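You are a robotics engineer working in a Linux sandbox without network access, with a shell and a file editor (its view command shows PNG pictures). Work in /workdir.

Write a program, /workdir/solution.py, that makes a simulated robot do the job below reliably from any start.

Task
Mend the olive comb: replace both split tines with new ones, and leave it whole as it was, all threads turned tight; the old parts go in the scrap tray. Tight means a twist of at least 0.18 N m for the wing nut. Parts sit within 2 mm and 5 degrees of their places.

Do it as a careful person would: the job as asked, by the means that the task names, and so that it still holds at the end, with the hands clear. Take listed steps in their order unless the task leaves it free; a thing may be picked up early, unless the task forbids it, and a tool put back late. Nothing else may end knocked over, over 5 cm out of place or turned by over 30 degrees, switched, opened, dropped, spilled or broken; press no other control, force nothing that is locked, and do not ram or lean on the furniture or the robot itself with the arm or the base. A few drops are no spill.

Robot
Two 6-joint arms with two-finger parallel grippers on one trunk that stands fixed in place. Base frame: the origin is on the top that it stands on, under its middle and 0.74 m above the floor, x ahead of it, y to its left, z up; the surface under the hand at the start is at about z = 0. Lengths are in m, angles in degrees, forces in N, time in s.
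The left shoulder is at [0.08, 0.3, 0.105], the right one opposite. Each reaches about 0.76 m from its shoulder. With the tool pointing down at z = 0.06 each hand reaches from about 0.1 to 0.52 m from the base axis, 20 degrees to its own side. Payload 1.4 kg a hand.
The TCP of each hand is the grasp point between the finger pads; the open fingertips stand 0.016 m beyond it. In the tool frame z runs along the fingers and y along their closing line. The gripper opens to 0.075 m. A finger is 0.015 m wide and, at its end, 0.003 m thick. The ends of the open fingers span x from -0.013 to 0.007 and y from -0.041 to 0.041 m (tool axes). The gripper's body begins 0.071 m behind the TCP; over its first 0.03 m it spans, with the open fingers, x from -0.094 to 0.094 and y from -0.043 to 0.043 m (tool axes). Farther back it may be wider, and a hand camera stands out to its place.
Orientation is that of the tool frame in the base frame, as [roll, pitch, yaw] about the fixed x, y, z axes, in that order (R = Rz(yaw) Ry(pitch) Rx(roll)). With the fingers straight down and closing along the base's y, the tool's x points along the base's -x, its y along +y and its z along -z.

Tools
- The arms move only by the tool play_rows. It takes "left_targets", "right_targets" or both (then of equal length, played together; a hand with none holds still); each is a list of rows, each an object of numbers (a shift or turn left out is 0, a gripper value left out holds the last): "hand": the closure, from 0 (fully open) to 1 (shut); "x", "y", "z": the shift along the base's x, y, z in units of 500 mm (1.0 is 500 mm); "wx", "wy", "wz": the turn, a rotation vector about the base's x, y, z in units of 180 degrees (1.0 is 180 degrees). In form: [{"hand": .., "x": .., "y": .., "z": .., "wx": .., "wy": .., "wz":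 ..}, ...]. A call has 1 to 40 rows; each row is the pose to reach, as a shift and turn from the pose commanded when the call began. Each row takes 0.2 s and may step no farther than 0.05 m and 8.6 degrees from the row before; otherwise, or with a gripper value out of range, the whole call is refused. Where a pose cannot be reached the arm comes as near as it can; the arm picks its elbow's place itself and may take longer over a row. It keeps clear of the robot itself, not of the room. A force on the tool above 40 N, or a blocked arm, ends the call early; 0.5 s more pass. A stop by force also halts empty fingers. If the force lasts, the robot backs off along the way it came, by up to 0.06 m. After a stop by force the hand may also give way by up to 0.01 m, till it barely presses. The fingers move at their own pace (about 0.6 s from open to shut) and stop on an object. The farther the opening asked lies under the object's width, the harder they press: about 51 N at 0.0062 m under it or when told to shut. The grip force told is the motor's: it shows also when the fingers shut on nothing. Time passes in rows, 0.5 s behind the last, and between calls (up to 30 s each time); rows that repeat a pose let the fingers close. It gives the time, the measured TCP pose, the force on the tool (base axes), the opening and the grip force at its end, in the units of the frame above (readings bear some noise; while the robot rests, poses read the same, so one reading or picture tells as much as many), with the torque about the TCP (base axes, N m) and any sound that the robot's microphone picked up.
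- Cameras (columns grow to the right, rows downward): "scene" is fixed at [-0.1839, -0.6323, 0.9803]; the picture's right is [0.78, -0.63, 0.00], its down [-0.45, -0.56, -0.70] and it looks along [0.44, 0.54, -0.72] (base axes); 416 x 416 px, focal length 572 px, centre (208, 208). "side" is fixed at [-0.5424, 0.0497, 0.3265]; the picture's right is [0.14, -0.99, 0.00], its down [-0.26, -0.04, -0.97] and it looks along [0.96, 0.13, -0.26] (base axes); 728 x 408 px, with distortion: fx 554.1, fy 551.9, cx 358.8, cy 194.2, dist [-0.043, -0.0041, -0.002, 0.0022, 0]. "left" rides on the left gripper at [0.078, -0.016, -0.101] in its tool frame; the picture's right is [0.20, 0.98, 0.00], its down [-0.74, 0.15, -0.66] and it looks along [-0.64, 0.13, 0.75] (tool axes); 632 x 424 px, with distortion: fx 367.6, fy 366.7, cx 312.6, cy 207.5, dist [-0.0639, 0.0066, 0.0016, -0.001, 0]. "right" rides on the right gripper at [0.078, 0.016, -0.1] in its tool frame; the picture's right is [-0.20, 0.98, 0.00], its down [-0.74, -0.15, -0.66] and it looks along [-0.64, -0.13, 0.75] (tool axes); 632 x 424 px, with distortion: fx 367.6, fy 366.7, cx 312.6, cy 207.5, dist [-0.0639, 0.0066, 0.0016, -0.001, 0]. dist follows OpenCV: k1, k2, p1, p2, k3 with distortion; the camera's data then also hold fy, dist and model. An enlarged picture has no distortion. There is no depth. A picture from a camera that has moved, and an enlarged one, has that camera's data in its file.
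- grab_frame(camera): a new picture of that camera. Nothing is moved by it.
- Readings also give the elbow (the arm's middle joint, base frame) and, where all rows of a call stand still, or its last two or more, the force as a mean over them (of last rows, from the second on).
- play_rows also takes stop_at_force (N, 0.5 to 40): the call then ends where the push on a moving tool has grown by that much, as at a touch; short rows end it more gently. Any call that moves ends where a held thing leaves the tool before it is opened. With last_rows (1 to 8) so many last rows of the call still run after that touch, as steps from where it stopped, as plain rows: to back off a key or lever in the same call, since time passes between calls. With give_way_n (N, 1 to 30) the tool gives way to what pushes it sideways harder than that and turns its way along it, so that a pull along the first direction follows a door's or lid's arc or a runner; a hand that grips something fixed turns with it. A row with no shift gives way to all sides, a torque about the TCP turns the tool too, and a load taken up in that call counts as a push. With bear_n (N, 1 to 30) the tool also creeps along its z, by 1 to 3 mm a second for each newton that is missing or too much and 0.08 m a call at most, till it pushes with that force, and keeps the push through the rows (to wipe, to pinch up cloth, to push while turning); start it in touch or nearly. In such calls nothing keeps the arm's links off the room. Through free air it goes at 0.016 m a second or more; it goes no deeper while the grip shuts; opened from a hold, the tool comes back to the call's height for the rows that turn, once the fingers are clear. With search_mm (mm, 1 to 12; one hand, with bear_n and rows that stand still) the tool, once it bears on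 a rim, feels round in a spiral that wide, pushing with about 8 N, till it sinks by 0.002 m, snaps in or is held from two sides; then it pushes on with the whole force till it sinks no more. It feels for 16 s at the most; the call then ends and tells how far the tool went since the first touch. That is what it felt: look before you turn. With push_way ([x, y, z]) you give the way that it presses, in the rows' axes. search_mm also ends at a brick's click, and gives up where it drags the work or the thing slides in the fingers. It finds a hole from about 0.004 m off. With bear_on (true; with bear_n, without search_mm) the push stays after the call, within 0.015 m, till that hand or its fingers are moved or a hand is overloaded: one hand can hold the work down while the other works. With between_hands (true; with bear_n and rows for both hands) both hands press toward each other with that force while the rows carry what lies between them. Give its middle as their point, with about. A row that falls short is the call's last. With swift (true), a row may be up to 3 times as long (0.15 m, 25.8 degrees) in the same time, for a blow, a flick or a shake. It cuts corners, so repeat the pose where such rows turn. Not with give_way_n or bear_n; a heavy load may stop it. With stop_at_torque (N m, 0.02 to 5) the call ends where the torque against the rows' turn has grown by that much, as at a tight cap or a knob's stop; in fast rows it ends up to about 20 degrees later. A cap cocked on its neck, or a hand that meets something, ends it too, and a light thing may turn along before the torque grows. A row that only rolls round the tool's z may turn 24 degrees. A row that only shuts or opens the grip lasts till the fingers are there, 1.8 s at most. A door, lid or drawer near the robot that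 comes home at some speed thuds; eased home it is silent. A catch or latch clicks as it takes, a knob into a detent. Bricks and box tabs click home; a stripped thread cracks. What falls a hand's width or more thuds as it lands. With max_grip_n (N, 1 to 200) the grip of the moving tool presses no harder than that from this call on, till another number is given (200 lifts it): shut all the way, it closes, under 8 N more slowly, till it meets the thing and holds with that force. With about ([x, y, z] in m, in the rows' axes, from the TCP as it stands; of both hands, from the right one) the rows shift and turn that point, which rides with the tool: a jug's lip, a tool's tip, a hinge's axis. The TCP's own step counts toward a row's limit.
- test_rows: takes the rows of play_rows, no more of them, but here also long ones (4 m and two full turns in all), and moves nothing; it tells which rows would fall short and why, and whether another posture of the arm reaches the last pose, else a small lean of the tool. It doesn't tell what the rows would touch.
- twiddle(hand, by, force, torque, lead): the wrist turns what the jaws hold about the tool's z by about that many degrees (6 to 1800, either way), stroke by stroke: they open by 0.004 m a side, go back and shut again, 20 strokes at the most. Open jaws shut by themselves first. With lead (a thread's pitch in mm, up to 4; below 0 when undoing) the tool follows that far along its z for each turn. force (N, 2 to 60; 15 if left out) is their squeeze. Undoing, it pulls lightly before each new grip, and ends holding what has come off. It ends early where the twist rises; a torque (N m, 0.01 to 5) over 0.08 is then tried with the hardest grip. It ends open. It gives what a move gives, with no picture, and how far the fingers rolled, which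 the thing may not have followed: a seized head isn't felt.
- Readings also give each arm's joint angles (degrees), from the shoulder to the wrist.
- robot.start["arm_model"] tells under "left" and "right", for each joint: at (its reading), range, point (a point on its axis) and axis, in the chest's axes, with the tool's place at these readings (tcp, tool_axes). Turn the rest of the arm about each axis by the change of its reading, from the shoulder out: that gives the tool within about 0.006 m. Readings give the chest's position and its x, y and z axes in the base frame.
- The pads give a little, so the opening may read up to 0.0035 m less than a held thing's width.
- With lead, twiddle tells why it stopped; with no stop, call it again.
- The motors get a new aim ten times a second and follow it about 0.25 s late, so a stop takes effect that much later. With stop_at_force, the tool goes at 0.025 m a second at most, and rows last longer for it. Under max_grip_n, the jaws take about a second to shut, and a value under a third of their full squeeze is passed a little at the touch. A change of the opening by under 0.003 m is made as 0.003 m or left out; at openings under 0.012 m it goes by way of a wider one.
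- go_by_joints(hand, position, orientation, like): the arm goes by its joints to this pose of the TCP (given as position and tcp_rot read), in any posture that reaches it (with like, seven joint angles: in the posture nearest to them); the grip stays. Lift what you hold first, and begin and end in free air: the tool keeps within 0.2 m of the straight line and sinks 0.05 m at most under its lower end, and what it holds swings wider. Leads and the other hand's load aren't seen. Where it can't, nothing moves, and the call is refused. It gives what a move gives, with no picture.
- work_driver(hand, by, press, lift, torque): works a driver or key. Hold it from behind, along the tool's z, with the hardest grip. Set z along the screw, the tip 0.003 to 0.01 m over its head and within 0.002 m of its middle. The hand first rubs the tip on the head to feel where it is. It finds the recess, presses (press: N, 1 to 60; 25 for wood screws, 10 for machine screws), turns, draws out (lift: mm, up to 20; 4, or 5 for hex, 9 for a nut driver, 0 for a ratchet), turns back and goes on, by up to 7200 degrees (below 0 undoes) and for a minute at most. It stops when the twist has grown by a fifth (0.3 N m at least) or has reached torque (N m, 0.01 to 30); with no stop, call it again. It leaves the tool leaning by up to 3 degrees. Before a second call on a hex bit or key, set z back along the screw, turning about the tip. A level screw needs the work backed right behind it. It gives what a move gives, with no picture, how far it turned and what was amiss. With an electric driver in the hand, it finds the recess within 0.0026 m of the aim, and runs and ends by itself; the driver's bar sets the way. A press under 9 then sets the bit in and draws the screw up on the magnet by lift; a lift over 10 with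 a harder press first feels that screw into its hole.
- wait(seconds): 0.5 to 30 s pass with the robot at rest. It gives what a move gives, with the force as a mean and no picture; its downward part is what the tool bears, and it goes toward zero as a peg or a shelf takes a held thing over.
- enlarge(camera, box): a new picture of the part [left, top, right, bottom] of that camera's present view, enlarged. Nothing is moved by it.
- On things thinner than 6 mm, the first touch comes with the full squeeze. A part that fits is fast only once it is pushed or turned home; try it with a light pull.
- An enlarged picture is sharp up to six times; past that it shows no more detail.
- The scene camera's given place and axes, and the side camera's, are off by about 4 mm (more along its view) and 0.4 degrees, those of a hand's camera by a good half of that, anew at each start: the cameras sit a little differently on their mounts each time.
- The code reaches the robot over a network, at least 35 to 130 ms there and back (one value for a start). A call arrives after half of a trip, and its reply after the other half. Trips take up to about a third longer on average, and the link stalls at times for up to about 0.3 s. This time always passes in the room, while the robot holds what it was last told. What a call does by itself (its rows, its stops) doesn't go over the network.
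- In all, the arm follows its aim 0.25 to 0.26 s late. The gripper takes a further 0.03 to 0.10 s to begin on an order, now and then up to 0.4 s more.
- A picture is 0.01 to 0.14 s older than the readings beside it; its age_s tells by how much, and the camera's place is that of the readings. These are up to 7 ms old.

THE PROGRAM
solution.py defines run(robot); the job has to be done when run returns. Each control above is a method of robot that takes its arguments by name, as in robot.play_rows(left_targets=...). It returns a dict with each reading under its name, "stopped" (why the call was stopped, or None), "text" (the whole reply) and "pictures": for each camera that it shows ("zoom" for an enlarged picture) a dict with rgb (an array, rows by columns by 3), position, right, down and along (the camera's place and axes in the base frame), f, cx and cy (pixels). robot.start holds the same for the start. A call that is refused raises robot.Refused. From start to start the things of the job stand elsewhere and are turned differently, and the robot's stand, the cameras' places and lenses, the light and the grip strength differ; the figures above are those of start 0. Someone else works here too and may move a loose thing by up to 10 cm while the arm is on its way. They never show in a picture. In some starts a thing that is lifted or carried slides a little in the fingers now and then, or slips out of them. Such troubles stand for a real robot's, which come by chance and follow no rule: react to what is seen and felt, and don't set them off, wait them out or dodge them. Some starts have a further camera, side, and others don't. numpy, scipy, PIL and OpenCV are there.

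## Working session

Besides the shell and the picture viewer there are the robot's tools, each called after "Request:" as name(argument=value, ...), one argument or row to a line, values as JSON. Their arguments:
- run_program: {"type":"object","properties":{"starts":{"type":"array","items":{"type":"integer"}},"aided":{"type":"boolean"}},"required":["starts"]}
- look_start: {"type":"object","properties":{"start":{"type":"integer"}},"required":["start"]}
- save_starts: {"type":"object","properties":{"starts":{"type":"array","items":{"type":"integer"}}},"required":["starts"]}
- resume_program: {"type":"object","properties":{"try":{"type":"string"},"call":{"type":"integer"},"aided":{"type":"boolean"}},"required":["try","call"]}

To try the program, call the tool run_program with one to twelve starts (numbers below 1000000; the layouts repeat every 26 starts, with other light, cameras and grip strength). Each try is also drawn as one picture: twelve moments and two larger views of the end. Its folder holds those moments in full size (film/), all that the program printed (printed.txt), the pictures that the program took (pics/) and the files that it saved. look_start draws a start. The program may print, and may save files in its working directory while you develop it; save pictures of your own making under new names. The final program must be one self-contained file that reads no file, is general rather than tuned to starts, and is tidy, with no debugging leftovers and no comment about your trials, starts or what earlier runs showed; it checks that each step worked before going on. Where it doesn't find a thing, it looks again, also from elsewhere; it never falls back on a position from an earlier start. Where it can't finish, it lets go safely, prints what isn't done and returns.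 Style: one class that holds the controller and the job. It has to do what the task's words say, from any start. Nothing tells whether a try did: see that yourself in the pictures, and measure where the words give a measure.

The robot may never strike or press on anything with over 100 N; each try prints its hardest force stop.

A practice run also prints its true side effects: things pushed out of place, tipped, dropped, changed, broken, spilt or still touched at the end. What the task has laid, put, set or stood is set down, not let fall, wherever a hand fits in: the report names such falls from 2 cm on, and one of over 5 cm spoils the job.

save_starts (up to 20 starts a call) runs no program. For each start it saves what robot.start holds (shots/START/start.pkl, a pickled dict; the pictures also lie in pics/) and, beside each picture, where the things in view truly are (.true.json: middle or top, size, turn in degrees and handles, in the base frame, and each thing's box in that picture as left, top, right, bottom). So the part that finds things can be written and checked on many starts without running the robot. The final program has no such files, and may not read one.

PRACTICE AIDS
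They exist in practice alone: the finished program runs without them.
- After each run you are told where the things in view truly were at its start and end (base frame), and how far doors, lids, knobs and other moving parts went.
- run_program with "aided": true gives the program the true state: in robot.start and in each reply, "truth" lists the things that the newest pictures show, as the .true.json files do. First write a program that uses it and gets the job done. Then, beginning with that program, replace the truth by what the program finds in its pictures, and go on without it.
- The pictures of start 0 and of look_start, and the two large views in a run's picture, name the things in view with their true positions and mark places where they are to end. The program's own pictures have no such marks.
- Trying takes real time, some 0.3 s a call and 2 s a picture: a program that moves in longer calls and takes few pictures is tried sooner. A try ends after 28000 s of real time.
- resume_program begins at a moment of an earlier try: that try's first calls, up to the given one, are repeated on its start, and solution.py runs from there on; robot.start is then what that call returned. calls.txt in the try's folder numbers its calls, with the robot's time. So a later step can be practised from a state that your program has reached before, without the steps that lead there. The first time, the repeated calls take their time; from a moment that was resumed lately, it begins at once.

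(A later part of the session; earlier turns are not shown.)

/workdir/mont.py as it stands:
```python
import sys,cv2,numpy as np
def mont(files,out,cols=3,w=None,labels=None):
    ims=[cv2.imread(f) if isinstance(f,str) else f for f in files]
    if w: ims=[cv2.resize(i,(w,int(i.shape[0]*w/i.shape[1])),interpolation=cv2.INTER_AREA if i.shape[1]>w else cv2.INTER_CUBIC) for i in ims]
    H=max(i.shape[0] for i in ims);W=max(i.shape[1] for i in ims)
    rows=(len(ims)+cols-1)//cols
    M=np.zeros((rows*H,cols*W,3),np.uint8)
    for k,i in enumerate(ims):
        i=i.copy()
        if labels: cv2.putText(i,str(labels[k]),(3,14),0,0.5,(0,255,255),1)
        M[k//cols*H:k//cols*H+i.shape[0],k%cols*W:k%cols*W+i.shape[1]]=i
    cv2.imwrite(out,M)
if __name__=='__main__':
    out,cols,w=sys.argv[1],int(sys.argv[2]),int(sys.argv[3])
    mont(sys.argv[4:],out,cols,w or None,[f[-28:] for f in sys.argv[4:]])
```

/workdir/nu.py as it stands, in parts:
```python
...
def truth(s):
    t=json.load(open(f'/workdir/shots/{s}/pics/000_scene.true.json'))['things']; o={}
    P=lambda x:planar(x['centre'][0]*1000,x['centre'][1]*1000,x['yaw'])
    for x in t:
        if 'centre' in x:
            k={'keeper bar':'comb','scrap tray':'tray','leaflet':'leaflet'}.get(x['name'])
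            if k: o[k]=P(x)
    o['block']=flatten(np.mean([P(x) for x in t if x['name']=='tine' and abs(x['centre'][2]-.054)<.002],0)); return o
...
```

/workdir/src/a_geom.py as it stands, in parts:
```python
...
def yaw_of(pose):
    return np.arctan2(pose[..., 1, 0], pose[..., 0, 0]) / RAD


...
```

```bash
cd /workdir && cat src/a_geom.py; cat build.py; cat devtail.py 2>/dev/null | head -80
```

```text
"""Mend the olive comb: nuts off, keeper bar off, swap the split tines, bar on, nuts tight.

Lengths are in millimetres and angles in degrees; poses are 4 x 4 matrices, and most helpers
take whole arrays of them. Things are found by matching solid models to the pictures, and every
motion is planned against those models.
"""
from functools import lru_cache
from types import SimpleNamespace as Record

import cv2
import numpy as np
from numpy.linalg import inv, norm
from scipy.optimize import least_squares
from scipy.sparse.csgraph import dijkstra
from scipy.spatial import Delaunay
from scipy.spatial.transform import Rotation

# ---------------------------------------------------------------------------------- geometry

RAD = np.pi / 180
EYE = np.eye(4)


def move(x=0.0, y=0.0, z=0.0):
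    shift = np.stack(np.broadcast_arrays(x, y, z), -1)
    pose = np.tile(EYE, shift.shape[:-1] + (1, 1))
    pose[..., :3, 3] = shift
    return pose


def spin(axis, angle):
    i, j = {"x": (1, 2), "y": (2, 0), "z": (0, 1)}[axis]
    pose = np.tile(EYE, np.shape(angle) + (1, 1))
    pose[..., i, i] = pose[..., j, j] = np.cos(np.radians(angle))
    pose[..., j, i] = np.sin(np.radians(angle))
    pose[..., i, j] = -pose[..., j, i]
    return pose


def planar(x, y, yaw):
    return move(x, y) @ spin("z", yaw)


def from_vector(vector):
    """The pose with this shift and rotation vector."""
    vector = np.asarray(vector, float)
    pose = move(*vector[..., :3].T)
    pose[..., :3, :3] = Rotation.from_rotvec(vector[..., 3:] * RAD).as_matrix()
    return pose


def to_vector(pose):
    turn = Rotation.from_matrix(pose[..., :3, :3]).as_rotvec() / RAD
    return np.concatenate([pose[..., :3, 3], turn], -1)


def difference(start, end):
    """Shift and rotation vector, in base axes, from one pose to another."""
    vector = to_vector(end @ inv(start))
    vector[..., :3] = end[..., :3, 3] - start[..., :3, 3]
    return vector


def eased(steps):
    """Shares of a way that is so many steps long, with half a step at either end."""
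    count = max(int(np.ceil(steps)), 1)
    return np.minimum((np.arange(count + 1) + 0.5) / count, 1)


def line(start, end, step=20.0, turn=7.0):
    """Poses along the straight way to end, at most so far apart."""
    way = difference(start, end)
    parts = from_vector(eased(max(norm(way[:3]) / step, norm(way[3:]) / turn))[:, None] * way)
    parts[:, :3, :3] = parts[:, :3, :3] @ start[:3, :3]
    parts[:, :3, 3] += start[:3, 3]
    return parts


def is_near(start, end, shift, turn):
    way = difference(start, end)
    return norm(way[:3]) < shift and norm(way[3:]) < turn


def apply(pose, points):
    """Points (rows) taken through one pose or through each of many."""
    points = np.asarray(points, float)
    shift = pose[..., :3, 3] if points.ndim == 1 else pose[..., None, :3, 3]
    return points @ np.swapaxes(pose[..., :3, :3], -1, -2) + shift


def wrap(angle, period=360):
    return (angle + period / 2) % period - period / 2


def yaw_of(pose):
    return np.arctan2(pose[..., 1, 0], pose[..., 0, 0]) / RAD


def lean_of(pose):
    return np.arccos(np.clip(pose[..., 2, 2], -1, 1)) / RAD


def flatten(pose):
    return planar(pose[0, 3], pose[1, 3], yaw_of(pose))


def grid(*axes):
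    """Every combination of the values given, as one flat array for each."""
    return [values.ravel().astype(float) for values in np.meshgrid(*axes, indexing="ij")]


def shortest_path(lengths, linked):
    """Nodes on a way from node 0 to node 1, testing only the links that it would use."""
    for _ in range(70):
        totals, before = dijkstra(lengths, indices=0, return_predecessors=True)
        if not np.isfinite(totals[1]):
            break
        path = [1]
        while path[0]:
            path.insert(0, before[path[0]])
        blocked = [(i, j) for i, j in zip(path, path[1:]) if not linked(i, j)]
        if not blocked:
            short = [0]
            while short[-1] != 1:
                short.append(next(j for j in path[::-1] if linked(short[-1], j)))
            return short
        for i, j in blocked:
            lengths[i, j] = lengths[j, i] = np.inf
    return None


def spread(shift, turn, frame=EYE):
    """Covariance of a small motion with these deviations along and about a frame's axes."""
    axes = frame[:3, :3]
    lever = np.cross(np.eye(3), frame[:3, 3]) @ axes * RAD
    carry = np.block([[axes, lever], [np.zeros((3, 3)), axes]])
    deviation = np.r_[np.broadcast_to(shift, 3), np.broadcast_to(turn, 3)]
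    return carry @ np.diag(deviation ** 2.0) @ carry.T


# -------------------------------------------------------------------------------------- arms

SIDES = {"left": 1, "right": -1}
LOWEST = np.array([-146, -86, 8, -86.5, -84, -116])
HIGHEST = np.array([146, 115, 172, 86.5, 84, 116])
UPPER_ARM, FOREARM, FOREARM_BEND = 264, np.hypot(245, 60), np.arctan2(60, 245)
WRIST_TO_TOOL = move(166.3, 0, -44) @ spin("y", 90)
DOWNWARD = spin("x", 180)
WIDEST = 75
LAG = 0.3  # a joint comes to rest so far short of its command
STIFFNESS = np.array([1.4, 1.4, 1.4, 0.175, 0.175, 0.12])  # N m for a degree
NIP = move(1, 0, 10)  # the point between the fingertips at which parts are held


def link_frames(hand, joints):
    """Frames of the six links and of the tool."""
    q = np.moveaxis(np.asarray(joints, float), -1, 0)
    steps = [move(20) @ spin("y", q[1]), move(z=UPPER_ARM) @ spin("y", q[2] - 90),
             move(245, 0, 60) @ spin("y", q[3]), move(74) @ spin("z", q[4]), spin("x", q[5]),
             WRIST_TO_TOOL]
    frames = [move(60, 300 * SIDES[hand], 105) @ spin("z", q[0])]
    for step in steps:
        frames.append(frames[-1] @ step)
    return frames


def tool_pose(hand, joints):
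    return link_frames(hand, joints)[-1]


def joints_for(hand, poses):
    """Joint angles for tool poses; the elbow is straight where a pose is too far."""
    wrist = poses @ inv(WRIST_TO_TOOL)
    x, y, z = np.moveaxis(wrist[..., :3, 3] - [60, 300 * SIDES[hand], 105], -1, 0)
    swing = np.arctan2(y, x) / RAD
    axes = spin("z", -swing) @ wrist
    pitch = np.arctan2(-axes[..., 2, 0], axes[..., 0, 0])
    out, up = np.hypot(x, y) - 20 - 74 * np.cos(pitch), z + 74 * np.sin(pitch)
    cosine = (out ** 2 + up ** 2 - UPPER_ARM ** 2 - FOREARM ** 2) / (2 * UPPER_ARM * FOREARM)
    bend = np.arccos(np.clip(cosine, -1, 1))
    shoulder = np.arctan2(out, up) - np.arctan2(FOREARM * np.sin(bend),
                                                UPPER_ARM + FOREARM * np.cos(bend))
    elbow = bend + FOREARM_BEND
    return np.stack([swing, shoulder / RAD, elbow / RAD,
                     wrap((pitch - shoulder - elbow) / RAD + 90),
                     np.arcsin(np.clip(axes[..., 1, 0], -1, 1)) / RAD,
                     np.arctan2(-axes[..., 1, 2], axes[..., 1, 1]) / RAD], -1)


def strain(hand, joints):
    """How far the joints' commands must lead for the tool to press down with one newton."""
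    nudged = tool_pose(hand, joints[..., None, :] + 0.01 * np.eye(7, 6)) @ NIP
    return (nudged[..., 6:, 2, 3] - nudged[..., :6, 2, 3]) / (10 * RAD) / STIFFNESS


def grip_pose(height, tilt):
    """The tool holding an upright part at this height, with the camera's side lowered by tilt."""
    return move(z=height) @ spin("y", tilt) @ DOWNWARD @ inv(NIP)


def joint_room(joints):
    """Degrees left to the nearest joint limit or to a stretched elbow."""
    room = np.minimum(joints - LOWEST, HIGHEST - joints).min(-1)
    return np.minimum(room, joints[..., 2] - 28)


def joint_distance(a, b):
    """Rough length of the hand's way between two postures."""
    return norm((a - b) * [6, 6, 5, 3.5, 3, 1.5], axis=-1)


def joint_line(a, b, step):
    steps = max(joint_distance(a, b), 3 * np.abs(b - a)[3:].sum(), 3 * abs((b - a)[1:4].sum()))
    return a + eased(steps / step)[:, None] * (b - a)


def beads(start, end, radius, count):
    return np.c_[np.linspace(start, end, count), np.full(count, radius)]


# Spheres (x, y, z, radius) that cover each link, in its own frame.
LINK_SPHERES = [
    beads((0, 0, -70), (20, 0, 0), 48, 3),
    beads((0, 0, 45), (0, 0, 220), 37, 6),
    np.vstack([[(0, 0, 0, 50), (20, 0, 55, 50)], beads((70, 0, 60), (205, 0, 60), 36, 5)]),
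    np.array([(0, 0, 0, 45), (45, 0, 35, 38)]),
    np.array([(0, 0, 60, 45), (0, 0, 0, 38)]),
    beads((26, 0, 0), (60, 0, 0), 37, 2),
]
# Sections of a finger in the tool frame: z, back x, front x, inner and outer distance from the pad.
FINGER_SECTIONS = np.array([
    (-45.7, -53.2, 6.9, 2.8, 21.6), (-13.3, -30.3, 7.0, 0.9, 8.0), (-3.3, -21.1, 6.6, 0.25, 6.2),
    (13.7, -5.6, 6.6, 0.0, 3.2), (15.3, -3.4, 6.7, 0.0, 2.6)])


@lru_cache
def hand_spheres(hand, opening):
    """Points on the fingers and spheres on their slides, the palm and the camera."""
    finger = []
    for z in np.linspace(-45.7, 15.3, 15):
        back, front, inner, outer = (np.interp(z, FINGER_SECTIONS[:, 0], FINGER_SECTIONS[:, k])
                                     for k in range(1, 5))
        finger += [(x, outer, z, 0) for x in np.linspace(back, front, int(front - back) // 8 + 2)]
        finger += [(x, y, z, 0) for x in (back, front) for y in (inner, (inner + outer) / 2)]
    finger += [(x, y, -58 if x < -62 else -53, 6) for x in range(-88, 3, 10) for y in (8, 20)]
    finger = np.array(finger) + [0, opening / 2, 0, 0]
    palm = np.stack(grid(np.linspace(-82, -4, 6), np.linspace(-33, 33, 5), [-79], [12]), -1)
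    side = -SIDES[hand]
    camera = np.vstack([beads((0, 8 * side, -122), (66, 16 * side, -122), 9, 6),
                        [(87, 18 * side, -111, 26)]])
    return np.vstack([finger, finger * [1, -1, 1, 1], palm, camera])


"""build.py [final] [stop=TITLE] [troubles=N] [resume=RUN:CALL] [extra=file]"""
import sys,re,base64,zlib,glob
o=dict((a.split('=',1)+[1])[:2] for a in sys.argv[1:])
parts=[open(f).read().strip('\n') for f in sorted(glob.glob('/workdir/src/?_*.py'))]
src=''
for p in parts: src+=('' if not src else '\n\n' if p.startswith(' ') else '\n\n\n')+p
src+='\n'
if 'final' in o:
    src=''.join(l for l in src.splitlines(True) if '# DEV' not in l)
else:
    saved=''
    if 'resume' in o:
        r,c=o['resume'].split(':'); d,=glob.glob(f'/workdir/runs/{r}*'); saved=base64.b64encode(zlib.compress(open(f'{d}/k/cp{int(c):04d}.pkl','rb').read())).decode(); print('resume',d.split('/')[-1],c)
    src+=f"\nSAVED={saved!r}\nSTOP={o.get('stop','')!r}\nTROUBLES={o.get('troubles',0)}\n"+open('/workdir/devtail.py').read()
    if 'extra' in o: src+=open(o['extra']).read()
compile(src,'solution.py','exec'); open('/workdir/solution.py','w').write(src); print(len(src.splitlines()),'lines')

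import pickle, os, time, base64, zlib, traceback
class Counted:
    def __init__(s, robot, n):
        s.robot, s.n, s.start, s.Refused, s.t, s.last, s.log = robot, n, robot.start, robot.Refused, robot.start["time_s"], None, []
    def __getattr__(s, k):
        def call(**a):
            s.n += 1
            r = s.last = getattr(s.robot, k)(**a); s.t = r.get("time_s", s.t)
            s.log.append((s.n, k, a, {q: v for q, v in r.items() if q != "pictures"}))
            if r.get("stopped") or any(w in r.get("text", "") for w in ("leant", "sound", "thud", "out of reach", "left the")):
                s.dev.note("TEXT", r.get("stopped"), r["text"][:200].replace("\n", " | "))
            return r
        return call
class Dev(CombMender):
    KEEP = ("things", "arms", "lenses", "whites", "orange", "split", "lost", "home", "leaflet_doubt", "room", "rng")
    def __init__(s, robot):
        s.logf = open("log.txt", "w"); os.makedirs("k", exist_ok=True); s.view = None; s.skip = None; s.cpu = time.process_time()
        np.set_printoptions(precision=2, suppress=True, linewidth=200)
        saved = pickle.loads(zlib.decompress(base64.b64decode(SAVED))) if SAVED else None
        robot = Counted(robot, saved["n"] if saved else 0); robot.dev = s
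        if saved:
            now = robot.start; robot.start = dict(now, pictures=saved["lenses"])
        CombMender.__init__(s, robot)
        if saved:
            for k, t in saved["things"].items():
                t.__dict__.update(dict(s.things[k].__dict__, **t.__dict__))
                if t.kind in ("tine", "split"): t.rest = LYING
            saved["lost"] = dict.fromkeys(saved["lost"]) if isinstance(saved["lost"], set) else saved["lost"]; saved["troubles"] = 0
            s.skip = saved.pop("title"); saved.pop("n"); s.__dict__.update(saved)
    def note(s, *a):
        print("%d %.0f" % (s.robot.n, s.robot.t), *a, file=s.logf, flush=True)
    def flush(s):
        v = s.view
        if v is not None:
            im = np.clip(v.image[..., ::-1], 0, 255).astype(np.uint8)
            for P, w in getattr(v, "marks", [])[-2:]:
                for p, t in zip(P * 16, w):
                    cv2.circle(im, (int(p[0]), int(p[1])), 14, (255, 255, 0) if t > .4 else (255, 0, 255), -1, cv2.LINE_AA, 4)
            cv2.imwrite("k/%04d.jpg" % v.n, im)
    def keep(s, view):
        s.flush(); s.view = view; view.n = s.robot.n
        pic = s.robot.last["pictures"]["zoom"]
        pickle.dump(dict(things=s.things, arms=s.arms, state={k: v for k, v in s.state.items() if k != "pictures"}, camera=view.camera, white=view.white, truth=s.robot.last.get("truth"),
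                         pic=dict(pic, rgb=cv2.imencode(".jpg", pic["rgb"], [1, 97, cv2.IMWRITE_JPEG_SAMPLING_FACTOR, cv2.IMWRITE_JPEG_SAMPLING_FACTOR_444])[1])), open("k/%04d.pkl" % view.n, "wb"))
    def checkpoint(s, title):
        if s.skip:
            if s.skip != title:
                return True
            s.skip = None
        s.note("=====", title, "cpu %.0f" % (time.process_time() - s.cpu))
        d = {k: v for k, v in s.__dict__.items() if k not in ("robot", "state", "logf", "view", "skip", "cpu")}
        d["lenses"] = {k: dict(v, rgb=v["rgb"] * 0) for k, v in s.lenses.items()}
        pickle.dump(dict(d, title=title, n=s.robot.n), open("k/cp%04d.pkl" % s.robot.n, "wb"))
        if STOP and title.startswith(STOP):
            raise KeyboardInterrupt
    def trouble(s):
        s.note("TROUBLE", traceback.format_exc().strip().split("\n")[-1], [l.split()[-1] for l in traceback.format_exc().split("\n") if ", in " in l])
        s.troubles = getattr(s, "troubles", 0) + 1
        if s.troubles > TROUBLES:
            raise KeyboardInterrupt
def run(robot):
    m = Dev(robot)
    try:
        m.mend()
    except KeyboardInterrupt:
        print("stopped for study")
    except Exception:
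        m.note(traceback.format_exc()); print(traceback.format_exc()[-300:])
    m.note("===== end"); m.flush(); pickle.dump(m.robot.log, open("calls.pkl", "wb"))
```

```bash
cd /workdir && ls runs | tail -12; for s in 27 32 40 42; do echo "--- $s"; awk '/===== fit the bar/,/===== run down/' runs/028_start$s/log.txt | grep -E "hover|sinks|bias|TROUBLE|match.* comb" | cut -c1-150 | head -30; done
```

```text
024_start4
025_start4
026_start4
027_start4
028_start27
028_start31
028_start32
028_start33
028_start37
028_start40
028_start42
028_start47
--- 27
320 455 match left comb q 0.87 n 25 [-0.  -0.8 -0.  -0.   0.  -0.4] False
324 458 match left comb q 0.77 n 249 [ 0.4  0.1  2.3  0.5 -0.2  0.1] False
324 458 hover [-0.1  0.2 -2.7 -0.1 -1.  -2.3]
326 461 match left comb q 0.76 n 252 [ 0.4 -0.   2.1  0.4 -0.2 -0.1] False
326 461 hover [-0.4 -0.5 -1.1 -0.4 -0.  -1.8]
327 462 sinks 12 [-0.3  0.  -1.4  0.2  0.2 -0.1] [0.9, -0.9, 0.4]
328 464 sinks 16.468693630255423 [ 0.3  0.6 -3.5  0.1  0.   0. ] [-0.1, -0.1, 2.0]
332 468 match left comb q 0.81 n 462 [-1.3 -0.5  2.2  0.4 -0.3  0.4] False
--- 32
352 483 match right comb q 0.87 n 27 [ 0.  -1.1 -0.  -0.  -0.   0.4] False
356 487 match right comb q 0.70 n 293 [-1.7  0.7  1.3  0.   0.4  0. ] False
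356 487 hover [ 0.7 -0.3 -2.7  0.7 -0.7 -3.1]
358 490 match right comb q 0.69 n 280 [-0.2  0.1  1.1  0.   0.5  0.2] False
358 490 hover [-0.6 -0.1 -1.3 -0.6 -0.4 -1.5]
359 491 sinks 12 [-0.5 -0.5 -2.6 -0.   0.2  0.1] [-0.3, -0.5, -0.4]
360 493 sinks 17.686535224953033 [-0.3 -0.2 -3.8 -0.2  0.3  0.1] [1.0, 0.7, 1.5]
364 496 match right comb q 0.75 n 479 [ 0.1 -0.9  1.4 -0.4 -0.1 -0.1] False
--- 40
369 523 match left comb q 0.85 n 27 [-0.   1.1 -0.   0.   0.   0.3] False
372 524 match left comb q 0.85 n 28 [ 0.  -0.6  0.  -0.  -0.  -0.2] False
376 528 match left comb q 0.72 n 276 [-2.2 -1.8 -2.8 -0.6  0.8 -0.3] False
376 528 hover [0.3 1.  3.2 0.3 0.8 0.5]
378 530 match left comb q 0.74 n 275 [ 0.5  1.1 -2.6 -0.4  0.8  0.3] False
378 530 hover [ 0.4  0.8  0.1  0.4  0.8 -1.2]
380 532 match left comb q 0.78 n 272 [-0.1 -0.1 -2.9 -0.2  0.8  0.1] False
380 532 hover [0.3 0.8 1.1 0.3 0.8 0.1]
383 534 match left comb q 0.78 n 276 [ 0.1 -0.7 -3.2  0.1  0.7 -0.1] False
383 534 hover [-0.1  0.7 -0.5 -0.1  0.4  1. ]
384 536 sinks 12 [ 0.4  0.1 -0.5 -0.   0.   0. ] [0.0, 0.0, 1.0]
385 538 sinks 17.25859086988396 [-0.1  0.6 -3.2  0.1  0.1  0. ] [1.9, -0.6, 3.5]
389 541 match left comb q 0.81 n 510 [ 0.6  0.1 -2.7  0.   0.5 -0.2] False
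--- 42
331 455 match right comb q 0.87 n 24 [ 0.   0.7  0.   0.  -0.   0.1] False
333 458 match right comb q 0.79 n 485 [-0.6  3.2  3.2 -0.1 -0.1 -0.2] False
339 464 match right comb q 0.78 n 250 [ 0.6 -2.8  2.8 -0.9 -0.3 -0.2] False
339 464 hover [-1.1  1.4 -0.4 -1.1  0.6  0.1]
341 466 match right comb q 0.78 n 272 [ 0.5  0.4  3.4  0.  -0.2  0.3] False
341 466 hover [ 0.2 -1.1 -0.   0.2  1.1 -0.9]
343 468 match right comb q 0.76 n 265 [-0.5 -0.3  3.2  0.1 -0.   0. ] False
343 468 hover [-0.4  0.3 -1.8 -0.4  0.4 -1.5]
344 470 sinks 12 [-0.9 -0.1 -3.1 -0.3  0.4  0. ] [-0.1, 0.3, -0.2]
346 470 match right comb q 0.77 n 326 [-0.4  0.2  3.3  0.   0.2 -0.1] False
346 470 bias [ 0.7  0.4 14.8] [0. 0. 0.]
349 472 match right comb q 0.78 n 269 [-0.1 -0.   3.3  0.5  0.2  0.1] False
349 472 hover [-0.2 -0.6 -2.2 -0.2 -0.6 -1.2]
351 475 match right comb q 0.79 n 254 [ 0.6  0.   3.2  0.2 -0.1 -0. ] False
351 475 hover [-0.6 -0.  -1.9 -0.6 -0.1 -0.6]
352 476 sinks 12 [-0.8 -0.2 -3.  -0.2  0.1 -0.1] [-0.7, 1.0, -0.5]
353 478 sinks 18.230259911065886 [ 0.   0.2 -3.3 -0.3  0.5  0. ] [0.7, 0.2, 1.4]
357 482 match right comb q 0.82 n 504 [-0.1 -1.3  2.7 -0.1 -0.3  0. ] False
```

```bash
cd /workdir && for s in 31 47; do echo "--- $s"; awk '/===== fit the bar/,/===== run down/' runs/028_start$s/log.txt | grep -E "hover|sinks|bias|TROUBLE|match.* (comb|bar)|TEXT|put|pick" | cut -c1-150 | head -44; done
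```

```text
--- 31
309 440 pick bar left cost 7.6 rank 0
311 444 match left bar q 0.06 n 236 [-1.3 -0.2 -0.2 -0.   0.   0.3] False
311 444 match left bar q 0.48 n 274 [11.3 33.5  1.7  0.2  0.2  0.2] True
312 444 match left bar q 0.73 n 203 [-4.9  0.1  1.9  0.3  0.2  1. ] False
312 444 match left bar q 0.73 n 204 [ 5.7 -0.9  1.9 -0.3 -0.2  1.4] False
312 444 match left bar q 0.52 n 256 [-5.5  0.2  1.8 -0.3 -0.2  1. ] False
312 444 TROUBLE RuntimeError: the left hand cannot get into place ['insist', 'fit', 'pick', 'approach']
314 447 pick bar left cost 9.1 rank 0
316 448 match left bar q 0.79 n 235 [ 3.3  2.3  2.1 -0.1 -0.5  0.5] False
322 455 put bar lean 0 cost 0.0
324 458 match left bar q 0.70 n 201 [-1.2  1.1  0.3 -0.  -0.   0.1] False
325 458 match left comb q 0.85 n 25 [-0.  -1.9 -0.  -0.1  0.  -0.2] False
328 462 match left bar q 0.74 n 203 [ 0.   0.1  0.2  0.  -0.5 -0.1] False
329 462 match left comb q 0.00 n 0 [-0.  0. -0.  0.  0.  0.] False
329 462 hover [ 9.8  8.8 41.3  9.8  9.  44.8]
331 465 match left comb q 0.65 n 295 [ 3.1  0.9  1.8  1.3 -1.1  0.7] False
331 465 hover [ 0.2  1.2 -5.   0.2 -2.1 -6.5]
333 467 match left comb q 0.63 n 258 [-2.1 -2.2  1.7  0.4 -0.3  1.3] False
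333 467 match left comb q 0.63 n 257 [21.4 -1.6  1.7  0.5 -0.1  1.3] True
333 467 hover [ 1.3  2.6 -5.7  1.2 -2.3 -2.4]
335 470 match left bar q 0.70 n 132 [0.1 0.1 0.2 0.5 0.3 0.2] False
336 470 match left comb q 0.63 n 262 [-1.  -0.5  0.9 -0.3 -0.3  1.1] False
336 470 match left comb q 0.64 n 257 [-0.9 -0.6  1.2 -0.3 -0.3  1.2] True
336 470 hover [ 1.9  2.3 -1.9  1.9 -0.6 -2.3]
338 473 match left comb q 0.65 n 251 [-0.5 -0.8  1.3 -0.5 -0.4 -0.2] False
338 473 hover [ 1.9  0.8  1.3  1.9 -0.2  1.3]
340 475 match left comb q 0.60 n 264 [-1.3 -0.6  1.6 -0.4 -0.2  0.4] False
340 475 match left comb q 0.60 n 264 [-1.2 -0.5  1.6 -0.4 -0.2  0.4] True
340 475 hover [ 2.2  0.8 -2.   2.2 -0.2  0.5]
342 478 match left bar q 0.73 n 128 [-0.   0.1  0.2  0.5  0.1 -0. ] False
343 478 match left comb q 0.60 n 262 [-0.5 -1.2  1.7 -0.6 -0.2  0.8] False
343 478 match left comb q 0.60 n 263 [-0.5 -1.4  1.6 -0.7 -0.2  0.8] True
343 478 hover [ 2.2  2.  -1.8  2.2 -0.5 -0.7]
345 480 match left comb q 0.57 n 258 [-1.1 -0.4  1.6 -0.4 -0.2  0.2] False
345 480 match left comb q 0.58 n 255 [-1.2 -0.4  1.5 -0.4 -0.2  0.2] True
345 480 hover [ 2.1  1.3  1.5  2.1 -0.4  1.9]
347 483 match left comb q 0.55 n 262 [-0.7 -0.3  1.5 -0.2 -0.1  0.2] False
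347 483 match left comb q 0.55 n 262 [-0.7 -0.2  1.6 -0.1 -0.1  0.2] True
348 483 match left comb q 0.14 n 31 [ 1.5 -2.   0.8 -0.1 -0.1  0.9] False
348 483 hover [ 2.3  1.1 -0.2  2.2 -0.2  1.1]
350 486 match left bar q 0.77 n 148 [ 0.1  0.1  0.   0.3  0.  -0. ] False
351 486 match left comb q 0.55 n 269 [-0.7 -1.7  1.7 -0.5 -0.1  0.3] False
351 486 match left comb q 0.54 n 269 [-0.7 -1.7  1.8 -0.5 -0.2  0.3] True
352 486 hover [ 2.2  1.  -1.1  2.2  0.6  0.2]
--- 47
304 448 pick bar left cost 6.5 rank 0
306 451 match left bar q 0.81 n 234 [-4.8  1.  -3.3  0.   1.  -0.1] False
308 452 match left bar q 0.81 n 236 [-2.  -0.  -3.4 -0.   1.1 -0.3] False
313 458 put bar lean 0 cost 0.0
315 461 match left bar q 0.70 n 225 [-1.1  0.1 -0.5  0.4 -0.1  0.1] False
316 461 match left comb q 0.84 n 25 [ 0.   0.2  0.   0.  -0.   0.4] False
318 462 match left bar q 0.70 n 225 [-0.1  0.  -0.1  0.1  0.1 -0. ] False
319 462 match left comb q 0.85 n 26 [-0.   0.3  0.   0.   0.  -0.3] False
322 466 match left bar q 0.73 n 154 [ 0.1  0.1  0.2  0.  -0.1  0. ] False
323 466 match left comb q 0.78 n 267 [ 0.4 -1.  -2.3 -0.6 -0.6 -0. ] False
323 466 hover [ 0.3 -0.3  3.7  0.3 -0.3  1. ]
325 468 match left comb q 0.78 n 287 [-1.3  0.1 -2.  -0.1 -1.1  0.1] False
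325 468 hover [ 0.6 -0.4 -0.5  0.6 -0.3 -2.3]
327 471 match left comb q 0.79 n 260 [-1.7  0.1 -2.  -0.4 -0.8 -0.2] False
327 471 hover [ 1.6 -0.1 -0.9  1.6 -0.1  1.4]
329 473 match left bar q 0.72 n 151 [ 0.   0.   0.1 -0.   0.1 -0. ] False
330 473 match left comb q 0.74 n 294 [ 1.1  0.4 -1.7  1.2 -1.4 -0.1] False
330 473 hover [ 0.9  0.5  0.2  0.8  0.3 -1. ]
332 476 match left comb q 0.68 n 248 [ 0.8 -0.7  0.9  0.3 -0.3  0.5] False
332 476 hover [-1.4  0.4 -5.  -1.5 -1.4  0.6]
334 478 match left comb q 0.78 n 259 [-1.2 -0.3 -1.9 -0.6 -0.8  0.3] False
334 478 hover [ 1.3  0.1  4.4  1.3 -0.5  0.7]
336 480 match left bar q 0.72 n 164 [ 0.   0.   0.1 -0.   0.1 -0. ] False
337 480 match left comb q 0.75 n 281 [-0.6  0.2 -1.7  0.3 -1.2  0.3] False
337 480 hover [1.1 1.5 0.3 1.1 0.2 0. ]
339 482 match left comb q 0.74 n 258 [-1.5 -0.5 -1.6  0.4 -0.6  0.7] False
339 482 hover [ 1.8  1.6 -1.5  1.8 -1.2  2.3]
341 485 match left comb q 0.69 n 265 [ 0.4 -1.  -1.7 -0.1 -0.9  0.4] False
341 485 hover [ 1.8  1.6 -0.2  1.8 -0.3 -0.6]
343 487 match left bar q 0.68 n 166 [-0.2  0.  -0.   0.   0.2 -0.1] False
344 487 match left comb q 0.66 n 267 [-2.1  0.2 -1.  -0.1 -0.9  0.4] False
344 487 hover [ 1.5  0.6 -0.1  1.5  0.4 -0.5]
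345 489 sinks 12 [-0.2 -0.  -6.  -0.1  0.1 -0.1] [0.8, -0.8, 8.5]
346 489 match left bar q 0.69 n 146 [0.  0.  0.1 0.1 0.3 0.1] False
347 489 match left comb q 0.62 n 281 [-1.4 -1.  -1.9 -0.8 -0.5  0.4] False
347 489 match left comb q 0.63 n 284 [-1.2 -1.3 -2.  -0.9 -0.7  0.6] True
347 489 bias [ 2.5  1.3 20.2] [-0.5 -0.1 -0.8]
349 492 match left bar q 0.71 n 154 [-0.   0.  -0.  -0.   0.1 -0. ] False
350 492 match left comb q 0.67 n 269 [-1.5 -1.1 -1.6 -0.7 -0.7  0.8] False
350 492 hover [ 2.8  2.7 -0.6  2.8 -0.8  1.1]
352 494 match left comb q 0.51 n 258 [-1.3  0.  -0.8 -0.5 -0.2  1.3] False
352 494 match left comb q 0.54 n 258 [-2.  -0.7 -1.3 -0.8 -0.2  1.4] True
353 494 hover [ 2.8  3.8 -2.5  2.7 -0.6  1.1]
355 497 match left comb q 0.45 n 259 [ 0.4 -0.2  0.2 -0.4  0.1  1.4] False
```

```bash
cd /workdir && python3 mont.py v/a.png 3 620 runs/028_start47/k/{0316,0323,0327,0347}.jpg runs/028_start31/k/{0325,0333}.jpg
```

```text
(no output)
```

View /workdir/v/a.png

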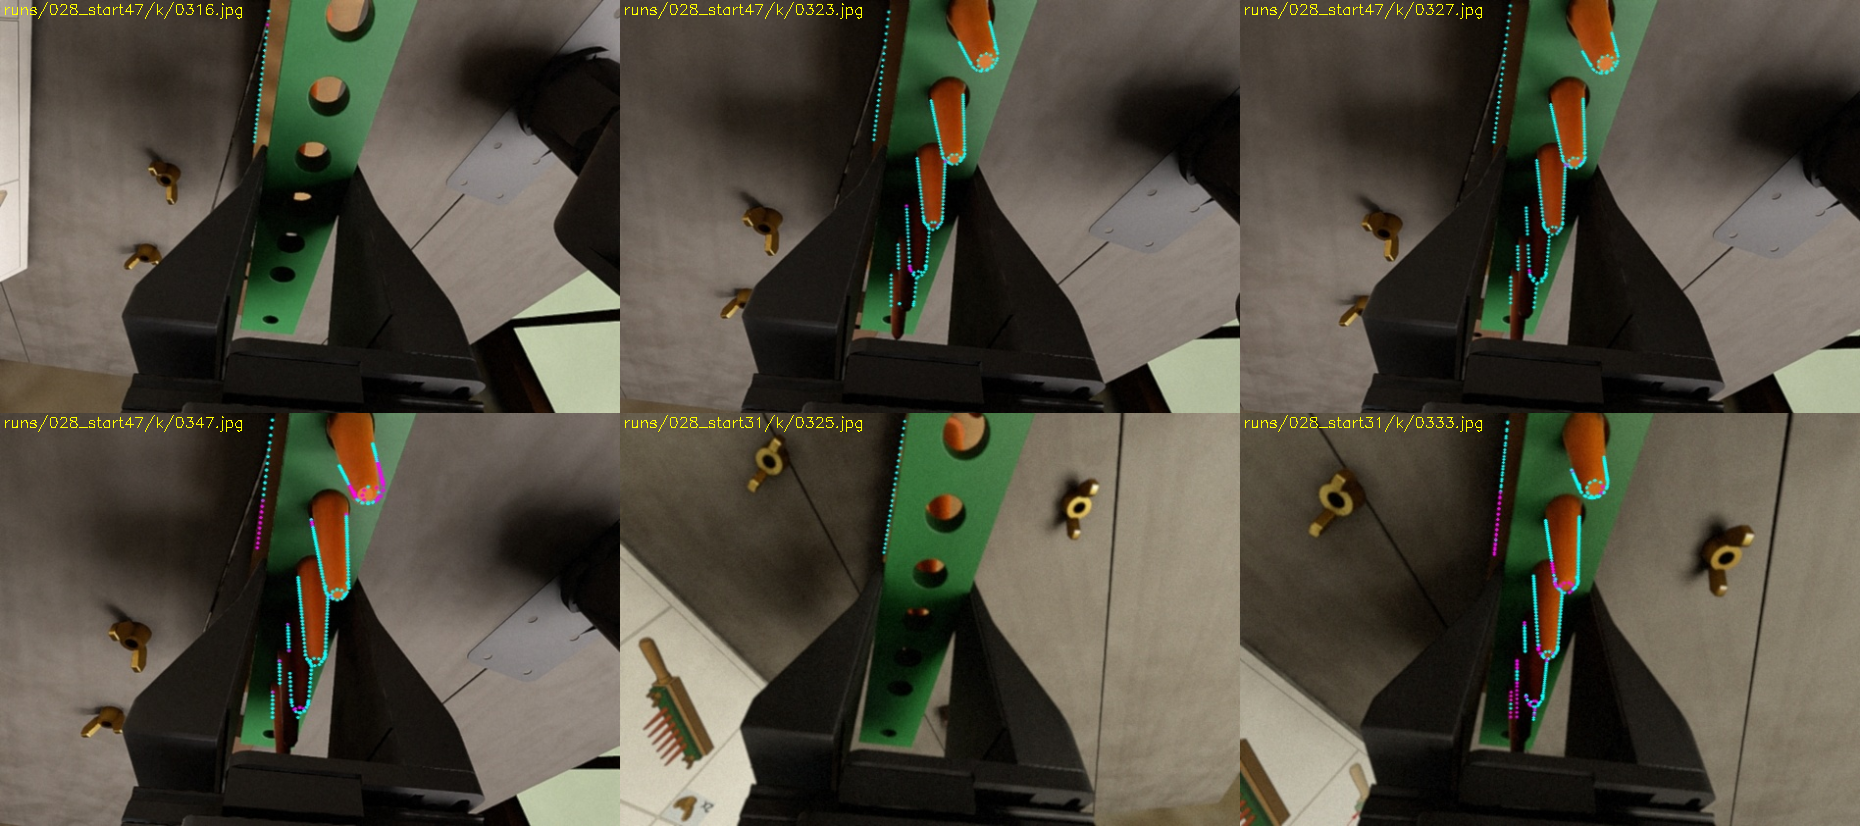

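```bash
cd /workdir && grep -E "^(4[4-7][0-9]) " runs/028_start33/log.txt | cut -c1-330 | head -30; python3 - <<'E'
import pickle,numpy as np
c=pickle.load(open('/workdir/runs/028_start33/calls.pkl','rb'))
for n,k,a,r in c:
    if 458<=n<=463 and k=='play_rows': print(n,np.round(r['left_joint angles'],1), r['text'][:400] if 'out of' in r['text'] else '')
E
```

```text
440 664 closed on second nut 16.1
442 671 match left comb q 0.76 n 394 [ 0.5  0.5 -0.8 -0.1 -0.4 -0.2] False
442 671 match left second nut q 0.73 n 91 [-0.  -0.  -0.1 -0.  -0.   0.6] False
442 671 height 44.24 seen 44.18
444 674 closed on second nut 16.1
446 680 match left comb q 0.76 n 399 [ 0.  -0.1 -0.5 -0.1 -0.4 -0. ] False
446 680 match left second nut q 0.73 n 91 [-0.   0.1 -0.   0.   0.   0.6] False
446 680 height 43.59 seen 43.55
448 683 closed on second nut 16.1
450 689 match left comb q 0.75 n 399 [ 0.  -0.2 -0.4 -0.3 -0.3 -0.1] False
450 689 match left second nut q 0.71 n 90 [ 0.  -0.1 -0.1  0.  -0.   0.9] False
450 689 height 42.96 seen 42.89
452 692 closed on second nut 16.1
454 698 match left comb q 0.75 n 389 [ 0.2  0.4 -0.4 -0.2 -0.3  0.1] False
454 698 match left second nut q 0.71 n 90 [-0.  -0.  -0.1  0.   0.   0.4] False
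454 698 height 42.31 seen 42.17
456 701 closed on second nut 16.1
462 707 TEXT None time_s: 706.6 | left_position: [0.2277, 0.2131, 0.0565] | left_tcp_rot: [177.6, 13.4, 160.1] | left_ft_force: [-0.4, -0.9, 18.2] | left_ft_torque: [-0.23, -0.22, 0.06] | left_gripper_width: 0.0159 | left_grasp_fo
462 707 TROUBLE RuntimeError: the left arm was stopped: None ['insist', 'fit_nut', 'do_up', 'tighten', 'play', 'send']
465 711 strokes second nut left 18 150.0 least 3.7
467 713 match left comb q 0.70 n 382 [-0.7 -0.4 -0.7 -0.  -0.2  0. ] False
467 713 match left second nut q 0.37 n 79 [-0.  -0.1 -0.3  0.   0.  -0.5] False
467 713 match left second nut q 0.37 n 79 [-0.  -0.1 -0.3  0.   0.  -0.5] False
467 713 match left second nut q 0.34 n 75 [-0.  -0.  -0.2  0.  -0.   4.1] False
467 713 match left second nut q 0.38 n 89 [-0.1 -0.1 -0.3  0.  -0.   0.4] False
467 713 match left second nut q 0.42 n 94 [-0.  -0.  -0.2  0.  -0.  -6.6] False
467 713 match left second nut q 0.51 n 94 [-0.1  0.  -0.3 -0.  -0.  10.6] False
467 713 match left second nut q 0.75 n 93 [-0.1  0.1 -0.2  0.  -0.   9. ] False
467 713 match left second nut q 0.75 n 93 [ -0.1   0.1  -0.2   0.   -0.  -10.4] False
467 713 match left second nut q 0.48 n 97 [ -0.1   0.1  -0.2  -0.   -0.  -12.1] False
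458 [ 31.6 -14.9   0.  131.4  61.6 107.   66.2] 
459 [ 31.3 -16.8   0.  133.1  57.4 104.9  49.6] 
460 [ 30.6 -18.5   0.  134.6  54.  101.2  32.6] 
461 [ 29.8 -19.5   0.  135.4  51.8  96.9  16.7] 
462 [ 29.3 -19.7   0.  135.6  51.2  94.6   9.1] time_s: 706.6
left_position: [0.2277, 0.2131, 0.0565]
left_tcp_rot: [177.6, 13.4, 160.1]
left_ft_force: [-0.4, -0.9, 18.2]
left_ft_torque: [-0.23, -0.22, 0.06]
left_gripper_width: 0.0159
left_grasp_force: 52.9
left_joint angles: [29.3, -19.7, 0.0, 135.6, 51.2, 94.6, 9.1]
left_elbow: [-0.0, 0.334, 0.3541]
left hand out of reach, approached as far as the arm can: row 2 (row 2: the arm would meet the
```

```bash
cd /workdir && grep -vE "fingers|offsets" runs/028_start37/log.txt | cut -c1-200 | sed -n 1,70p
```

```text
0 0 ===== find the parts cpu 0
1 0 spot scene leaflet 0.57 [384. -32. -79.]
2 0 match scene leaflet q 0.22 n 237 [-0.9 -9.8 -0.   0.  -0.   1.5] False
2 0 spot scene leaflet 0.51 [414. -27. -63.]
3 0 match scene leaflet q 0.17 n 241 [-2.2 -0.2  0.   0.  -0.   2.7] False
3 0 spot scene leaflet 0.50 [140. -61. -71.]
3 0 spot scene comb 0.46 [221.  57. -73.]
4 0 match scene comb q 0.68 n 526 [-0.4  0.7  0.1  0.2 -0.1 -0.3] False
4 0 spot scene comb 0.32 [222.  58. 107.]
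4 0 spot scene comb 0.29 [234.  12. -74.]
4 0 spot scene block 0.43 [268. 238. -88.]
5 0 match scene block q 0.80 n 459 [-1.8  2.3 -0.   0.2 -0.  -1.4] False
5 0 spot scene block 0.43 [270. 241.  92.]
6 0 match scene block q 0.80 n 459 [-1.  -0.6 -0.  -0.2  0.1 -1.6] False
6 0 spot scene block 0.28 [ 280.  232. -122.]
6 0 spot scene tray 0.50 [ 561. -147.   -3.]
6 0 spot scene tray 0.39 [758. 211. -11.]
6 0 spot scene tray 0.39 [761. 213. 169.]
7 0 spot side leaflet 0.54 [ 266. -499.  -90.]
8 0 match side leaflet q 0.24 n 259 [ 5.7  3.4  0.  -0.   0.1 -5.7] False
8 0 spot side leaflet 0.51 [ 181. -516.  -98.]
9 0 match side leaflet q 0.32 n 252 [-8.3 -3.7 -0.   0.1 -0.2 -2.4] False
9 0 spot side leaflet 0.44 [820. 395. -35.]
9 0 spot side tray 0.79 [ 320. -372.  -57.]
10 0 match side tray q 0.72 n 223 [-9.9  6.   0.  -0.4  0.  -1.7] False
10 0 spot side tray 0.78 [ 317. -370.  117.]
11 0 match side tray q 0.72 n 223 [ 7.8 -6.2  0.   0.4 -0.   4.3] False
11 0 spot side tray 0.54 [ 311. -374.  -37.]
12 0 spot right leaflet 0.27 [ 598. -681.  135.]
12 0 spot right leaflet 0.21 [ 871. -126.  178.]
12 0 spot right leaflet 0.20 [ 558. -164. -159.]
13 0 spot left leaflet 0.24 [545. 178. -22.]
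13 0 spot left leaflet 0.23 [487. 198. -21.]
13 0 spot left leaflet 0.18 [538. 110. -57.]
18 10 spot scene leaflet 0.47 [750. 195. -27.]
18 10 spot scene leaflet 0.43 [ 140. -215.  159.]
18 10 spot scene leaflet 0.42 [  25. -167. -166.]
19 10 spot side leaflet 0.51 [ 209. -577.  127.]
20 10 match side leaflet q 0.12 n 155 [ 0.  -0.6  0.  -0.  -0.  -3.3] False
20 10 spot side leaflet 0.50 [403.  -3. -67.]
20 10 spot side leaflet 0.49 [ -75. -636.  142.]
21 10 spot right leaflet 0.52 [ 572. -531.  159.]
21 10 match right leaflet q 0.09 n 55 [-0.2 -2.3  1.2 -0.2  0.1 -0.4] False
21 10 spot right leaflet 0.51 [ 619. -548.  163.]
21 10 match right leaflet q 0.06 n 69 [ 0.9  3.4 -2.1 -0.1 -0.3  0.1] False
21 10 spot right leaflet 0.50 [ 486. -497.  158.]
22 10 spot left leaflet 0.49 [710. 598.  23.]
22 10 spot left leaflet 0.48 [480. 500.  23.]
22 10 spot left leaflet 0.48 [746. 615.  23.]
25 14 spot scene leaflet 0.49 [395. -87. -84.]
25 14 spot scene leaflet 0.47 [ 138. -194.  -25.]
25 14 spot scene leaflet 0.45 [755. 199. -39.]
26 14 spot side leaflet 0.49 [ 202. -571.  125.]
26 14 spot side leaflet 0.49 [ 521. -880. -158.]
26 14 spot side leaflet 0.45 [ 132. -516. -111.]
27 14 spot right leaflet 0.58 [ 875. -492.  -79.]
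27 14 match right leaflet q 0.65 n 35 [ 3.2 -4.3 -9.2  0.3  2.6 -4.1] False
27 14 spot right leaflet 0.53 [ 848. -518.  -95.]
27 14 match right leaflet q 0.65 n 32 [-1.9  0.4  0.1 -0.3 -1.4  2.1] False
27 14 spot right leaflet 0.53 [ 858. -462.  -96.]
27 14 match right leaflet q 0.65 n 33 [-2.  -1.1 -3.9 -0.5 -1.5  2.3] False
30 17 match left comb q 0.78 n 404 [ 6.4  7.   9.9  1.  -2.3  0.3] True
30 17 spot left comb 0.41 [237.  25. -72.]
30 17 match left comb q 0.69 n 412 [-11.2   2.2  10.    1.2   0.8  -0.9] False
30 17 spot left comb 0.33 [248. -16. -72.]
30 17 match left comb q 0.49 n 408 [-6.9  2.9 11.   1.1 -1.3 -1.5] False
30 17 spot left comb 0.30 [242.   3. 108.]
30 17 match left comb q 0.78 n 402 [-0.2  0.1  0.6  0.   0.1 -0. ] False
33 22 match left comb q 0.69 n 470 [ 2.2 -0.4 -2.  -0.5 -0.3 -0. ] True
33 22 match left comb q 0.70 n 469 [ 0.  -0.  -0.1 -0.  -0.   0. ] False
```

```bash
cd /workdir && python3 - <<'E'
import pickle,numpy as np
c=pickle.load(open('/workdir/runs/028_start33/calls.pkl','rb'))
seen=set()
for n,k,a,r in c:
    t=r.get('text','')
    if 'out of reach' in t: print(n,t[t.index('out of reach'):][:330].replace('\n',' | ')); 
    if len(seen)>2: break
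for s in (37,47):
  for n,k,a,r in pickle.load(open(f'/workdir/runs/028_start{s}/calls.pkl','rb')):
    t=r.get('text','')
    if 'out of reach' in t: print(s,n,np.round(r['left_joint angles']),np.round(r['right_joint angles']),t[t.index('out of reach'):][:230].replace('\n',' | '))
E
python3 mont.py v/a.png 3 620 runs/028_start37/k/{0001,0002,0007,0018,0019,0027}.jpg; python3 -c "
from nu import *
print({k:(T[:2,3].round(),round(yaw_of(T))) for k,T in truth(11).items()})"
```

```text
462 out of reach, approached as far as the arm can: row 2 (row 2: the arm would meet the robot's body; short by 0.001 m and 9.0 degrees) | right_position: [0.2429, -0.4082, 0.1751] | right_tcp_rot: [-179.5, 14.9, 150.1] | right_ft_force: [1.2, -0.6, 1.7] | right_ft_torque: [-0.06, 0.04, 0.02] | right_gripper_width: 0.0749 | right_grasp_force: 0
475 out of reach, approached as far as the arm can: row 1 (row 1: the arm would meet the robot's body; short by 0.002 m and 7.0 degrees) | right_position: [0.2429, -0.4082, 0.1751] | right_tcp_rot: [-179.5, 14.9, 150.1] | right_ft_force: [1.3, 0.4, 2.2] | right_ft_torque: [0.01, 0.07, 0.02] | right_gripper_width: 0.0749 | right_grasp_force: 0.1
489 out of reach, approached as far as the arm can: row 1 (row 1: the arm would meet the robot's body; short by 0.001 m and 7.0 degrees) | right_position: [0.2429, -0.4082, 0.1751] | right_tcp_rot: [-179.5, 14.9, 150.1] | right_ft_force: [1.9, -0.3, 0.8] | right_ft_torque: [-0.02, 0.02, -0.01] | right_gripper_width: 0.0749 | right_grasp_force: 
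498 out of reach, approached as far as the arm can: row 1 (row 1: the arm would meet the robot's body; short by 0.004 m and 7.0 degrees) | right_position: [0.2429, -0.4082, 0.1751] | right_tcp_rot: [-179.5, 14.9, 150.1] | right_ft_force: [0.9, -0.7, 0.3] | right_ft_torque: [0.01, 0.01, 0.07] | right_gripper_width: 0.0749 | right_grasp_force: 0.
508 out of reach, approached as far as the arm can: row 1 (row 1: the arm would meet the robot's body; short by 0.001 m and 8.0 degrees) | right_position: [0.2429, -0.4082, 0.1751] | right_tcp_rot: [-179.5, 14.9, 150.1] | right_ft_force: [1.4, 0.1, 1.4] | right_ft_torque: [-0.04, 0.08, -0.01] | right_gripper_width: 0.0749 | right_grasp_force: 0
517 out of reach, approached as far as the arm can: row 1 (row 1: the arm would meet the robot's body; short by 0.002 m and 8.0 degrees) | right_position: [0.2429, -0.4082, 0.1751] | right_tcp_rot: [-179.5, 14.9, 150.1] | right_ft_force: [1.6, -0.2, 0.4] | right_ft_torque: [0.02, 0.03, 0.04] | right_gripper_width: 0.0749 | right_grasp_force: 0.
37 94 [ 14.  56.   0.  33.  21.  23. 111.] [-10. -16.   0. 106.  74.  90.  -0.] out of reach, approached as far as the arm can: row 1 (row 1: the arm is stretched; short by 0.0 m and 3.0 degrees) | right_position: [0.2708, -0.3372, 0.174] | right_tcp_rot: [179.7, 15.2, 170.1] | right_ft_force: [1.9, -0.6, 1.9] | righ
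47 380 [ -36.  -20.    0.  124.   75.   73. -118.] [-30. -16.   0. 106.  74.  90.  -0.] out of reach, approached as far as the arm can: row 11 (row 11: joint 6 at its end (1 is at the shoulder); short by 0.013 m and 1.0 degrees) | right_position: [0.2443, -0.4089, 0.1733] | right_tcp_rot: [-179.6, 15.0, 150.1] | right_ft_f
{'comb': (array([226.,  59.]), -74), 'tray': (array([ 324., -366.]), -59), 'leaflet': (array([609., -10.]), -91), 'block': (array([275., 240.]), -90)}
```

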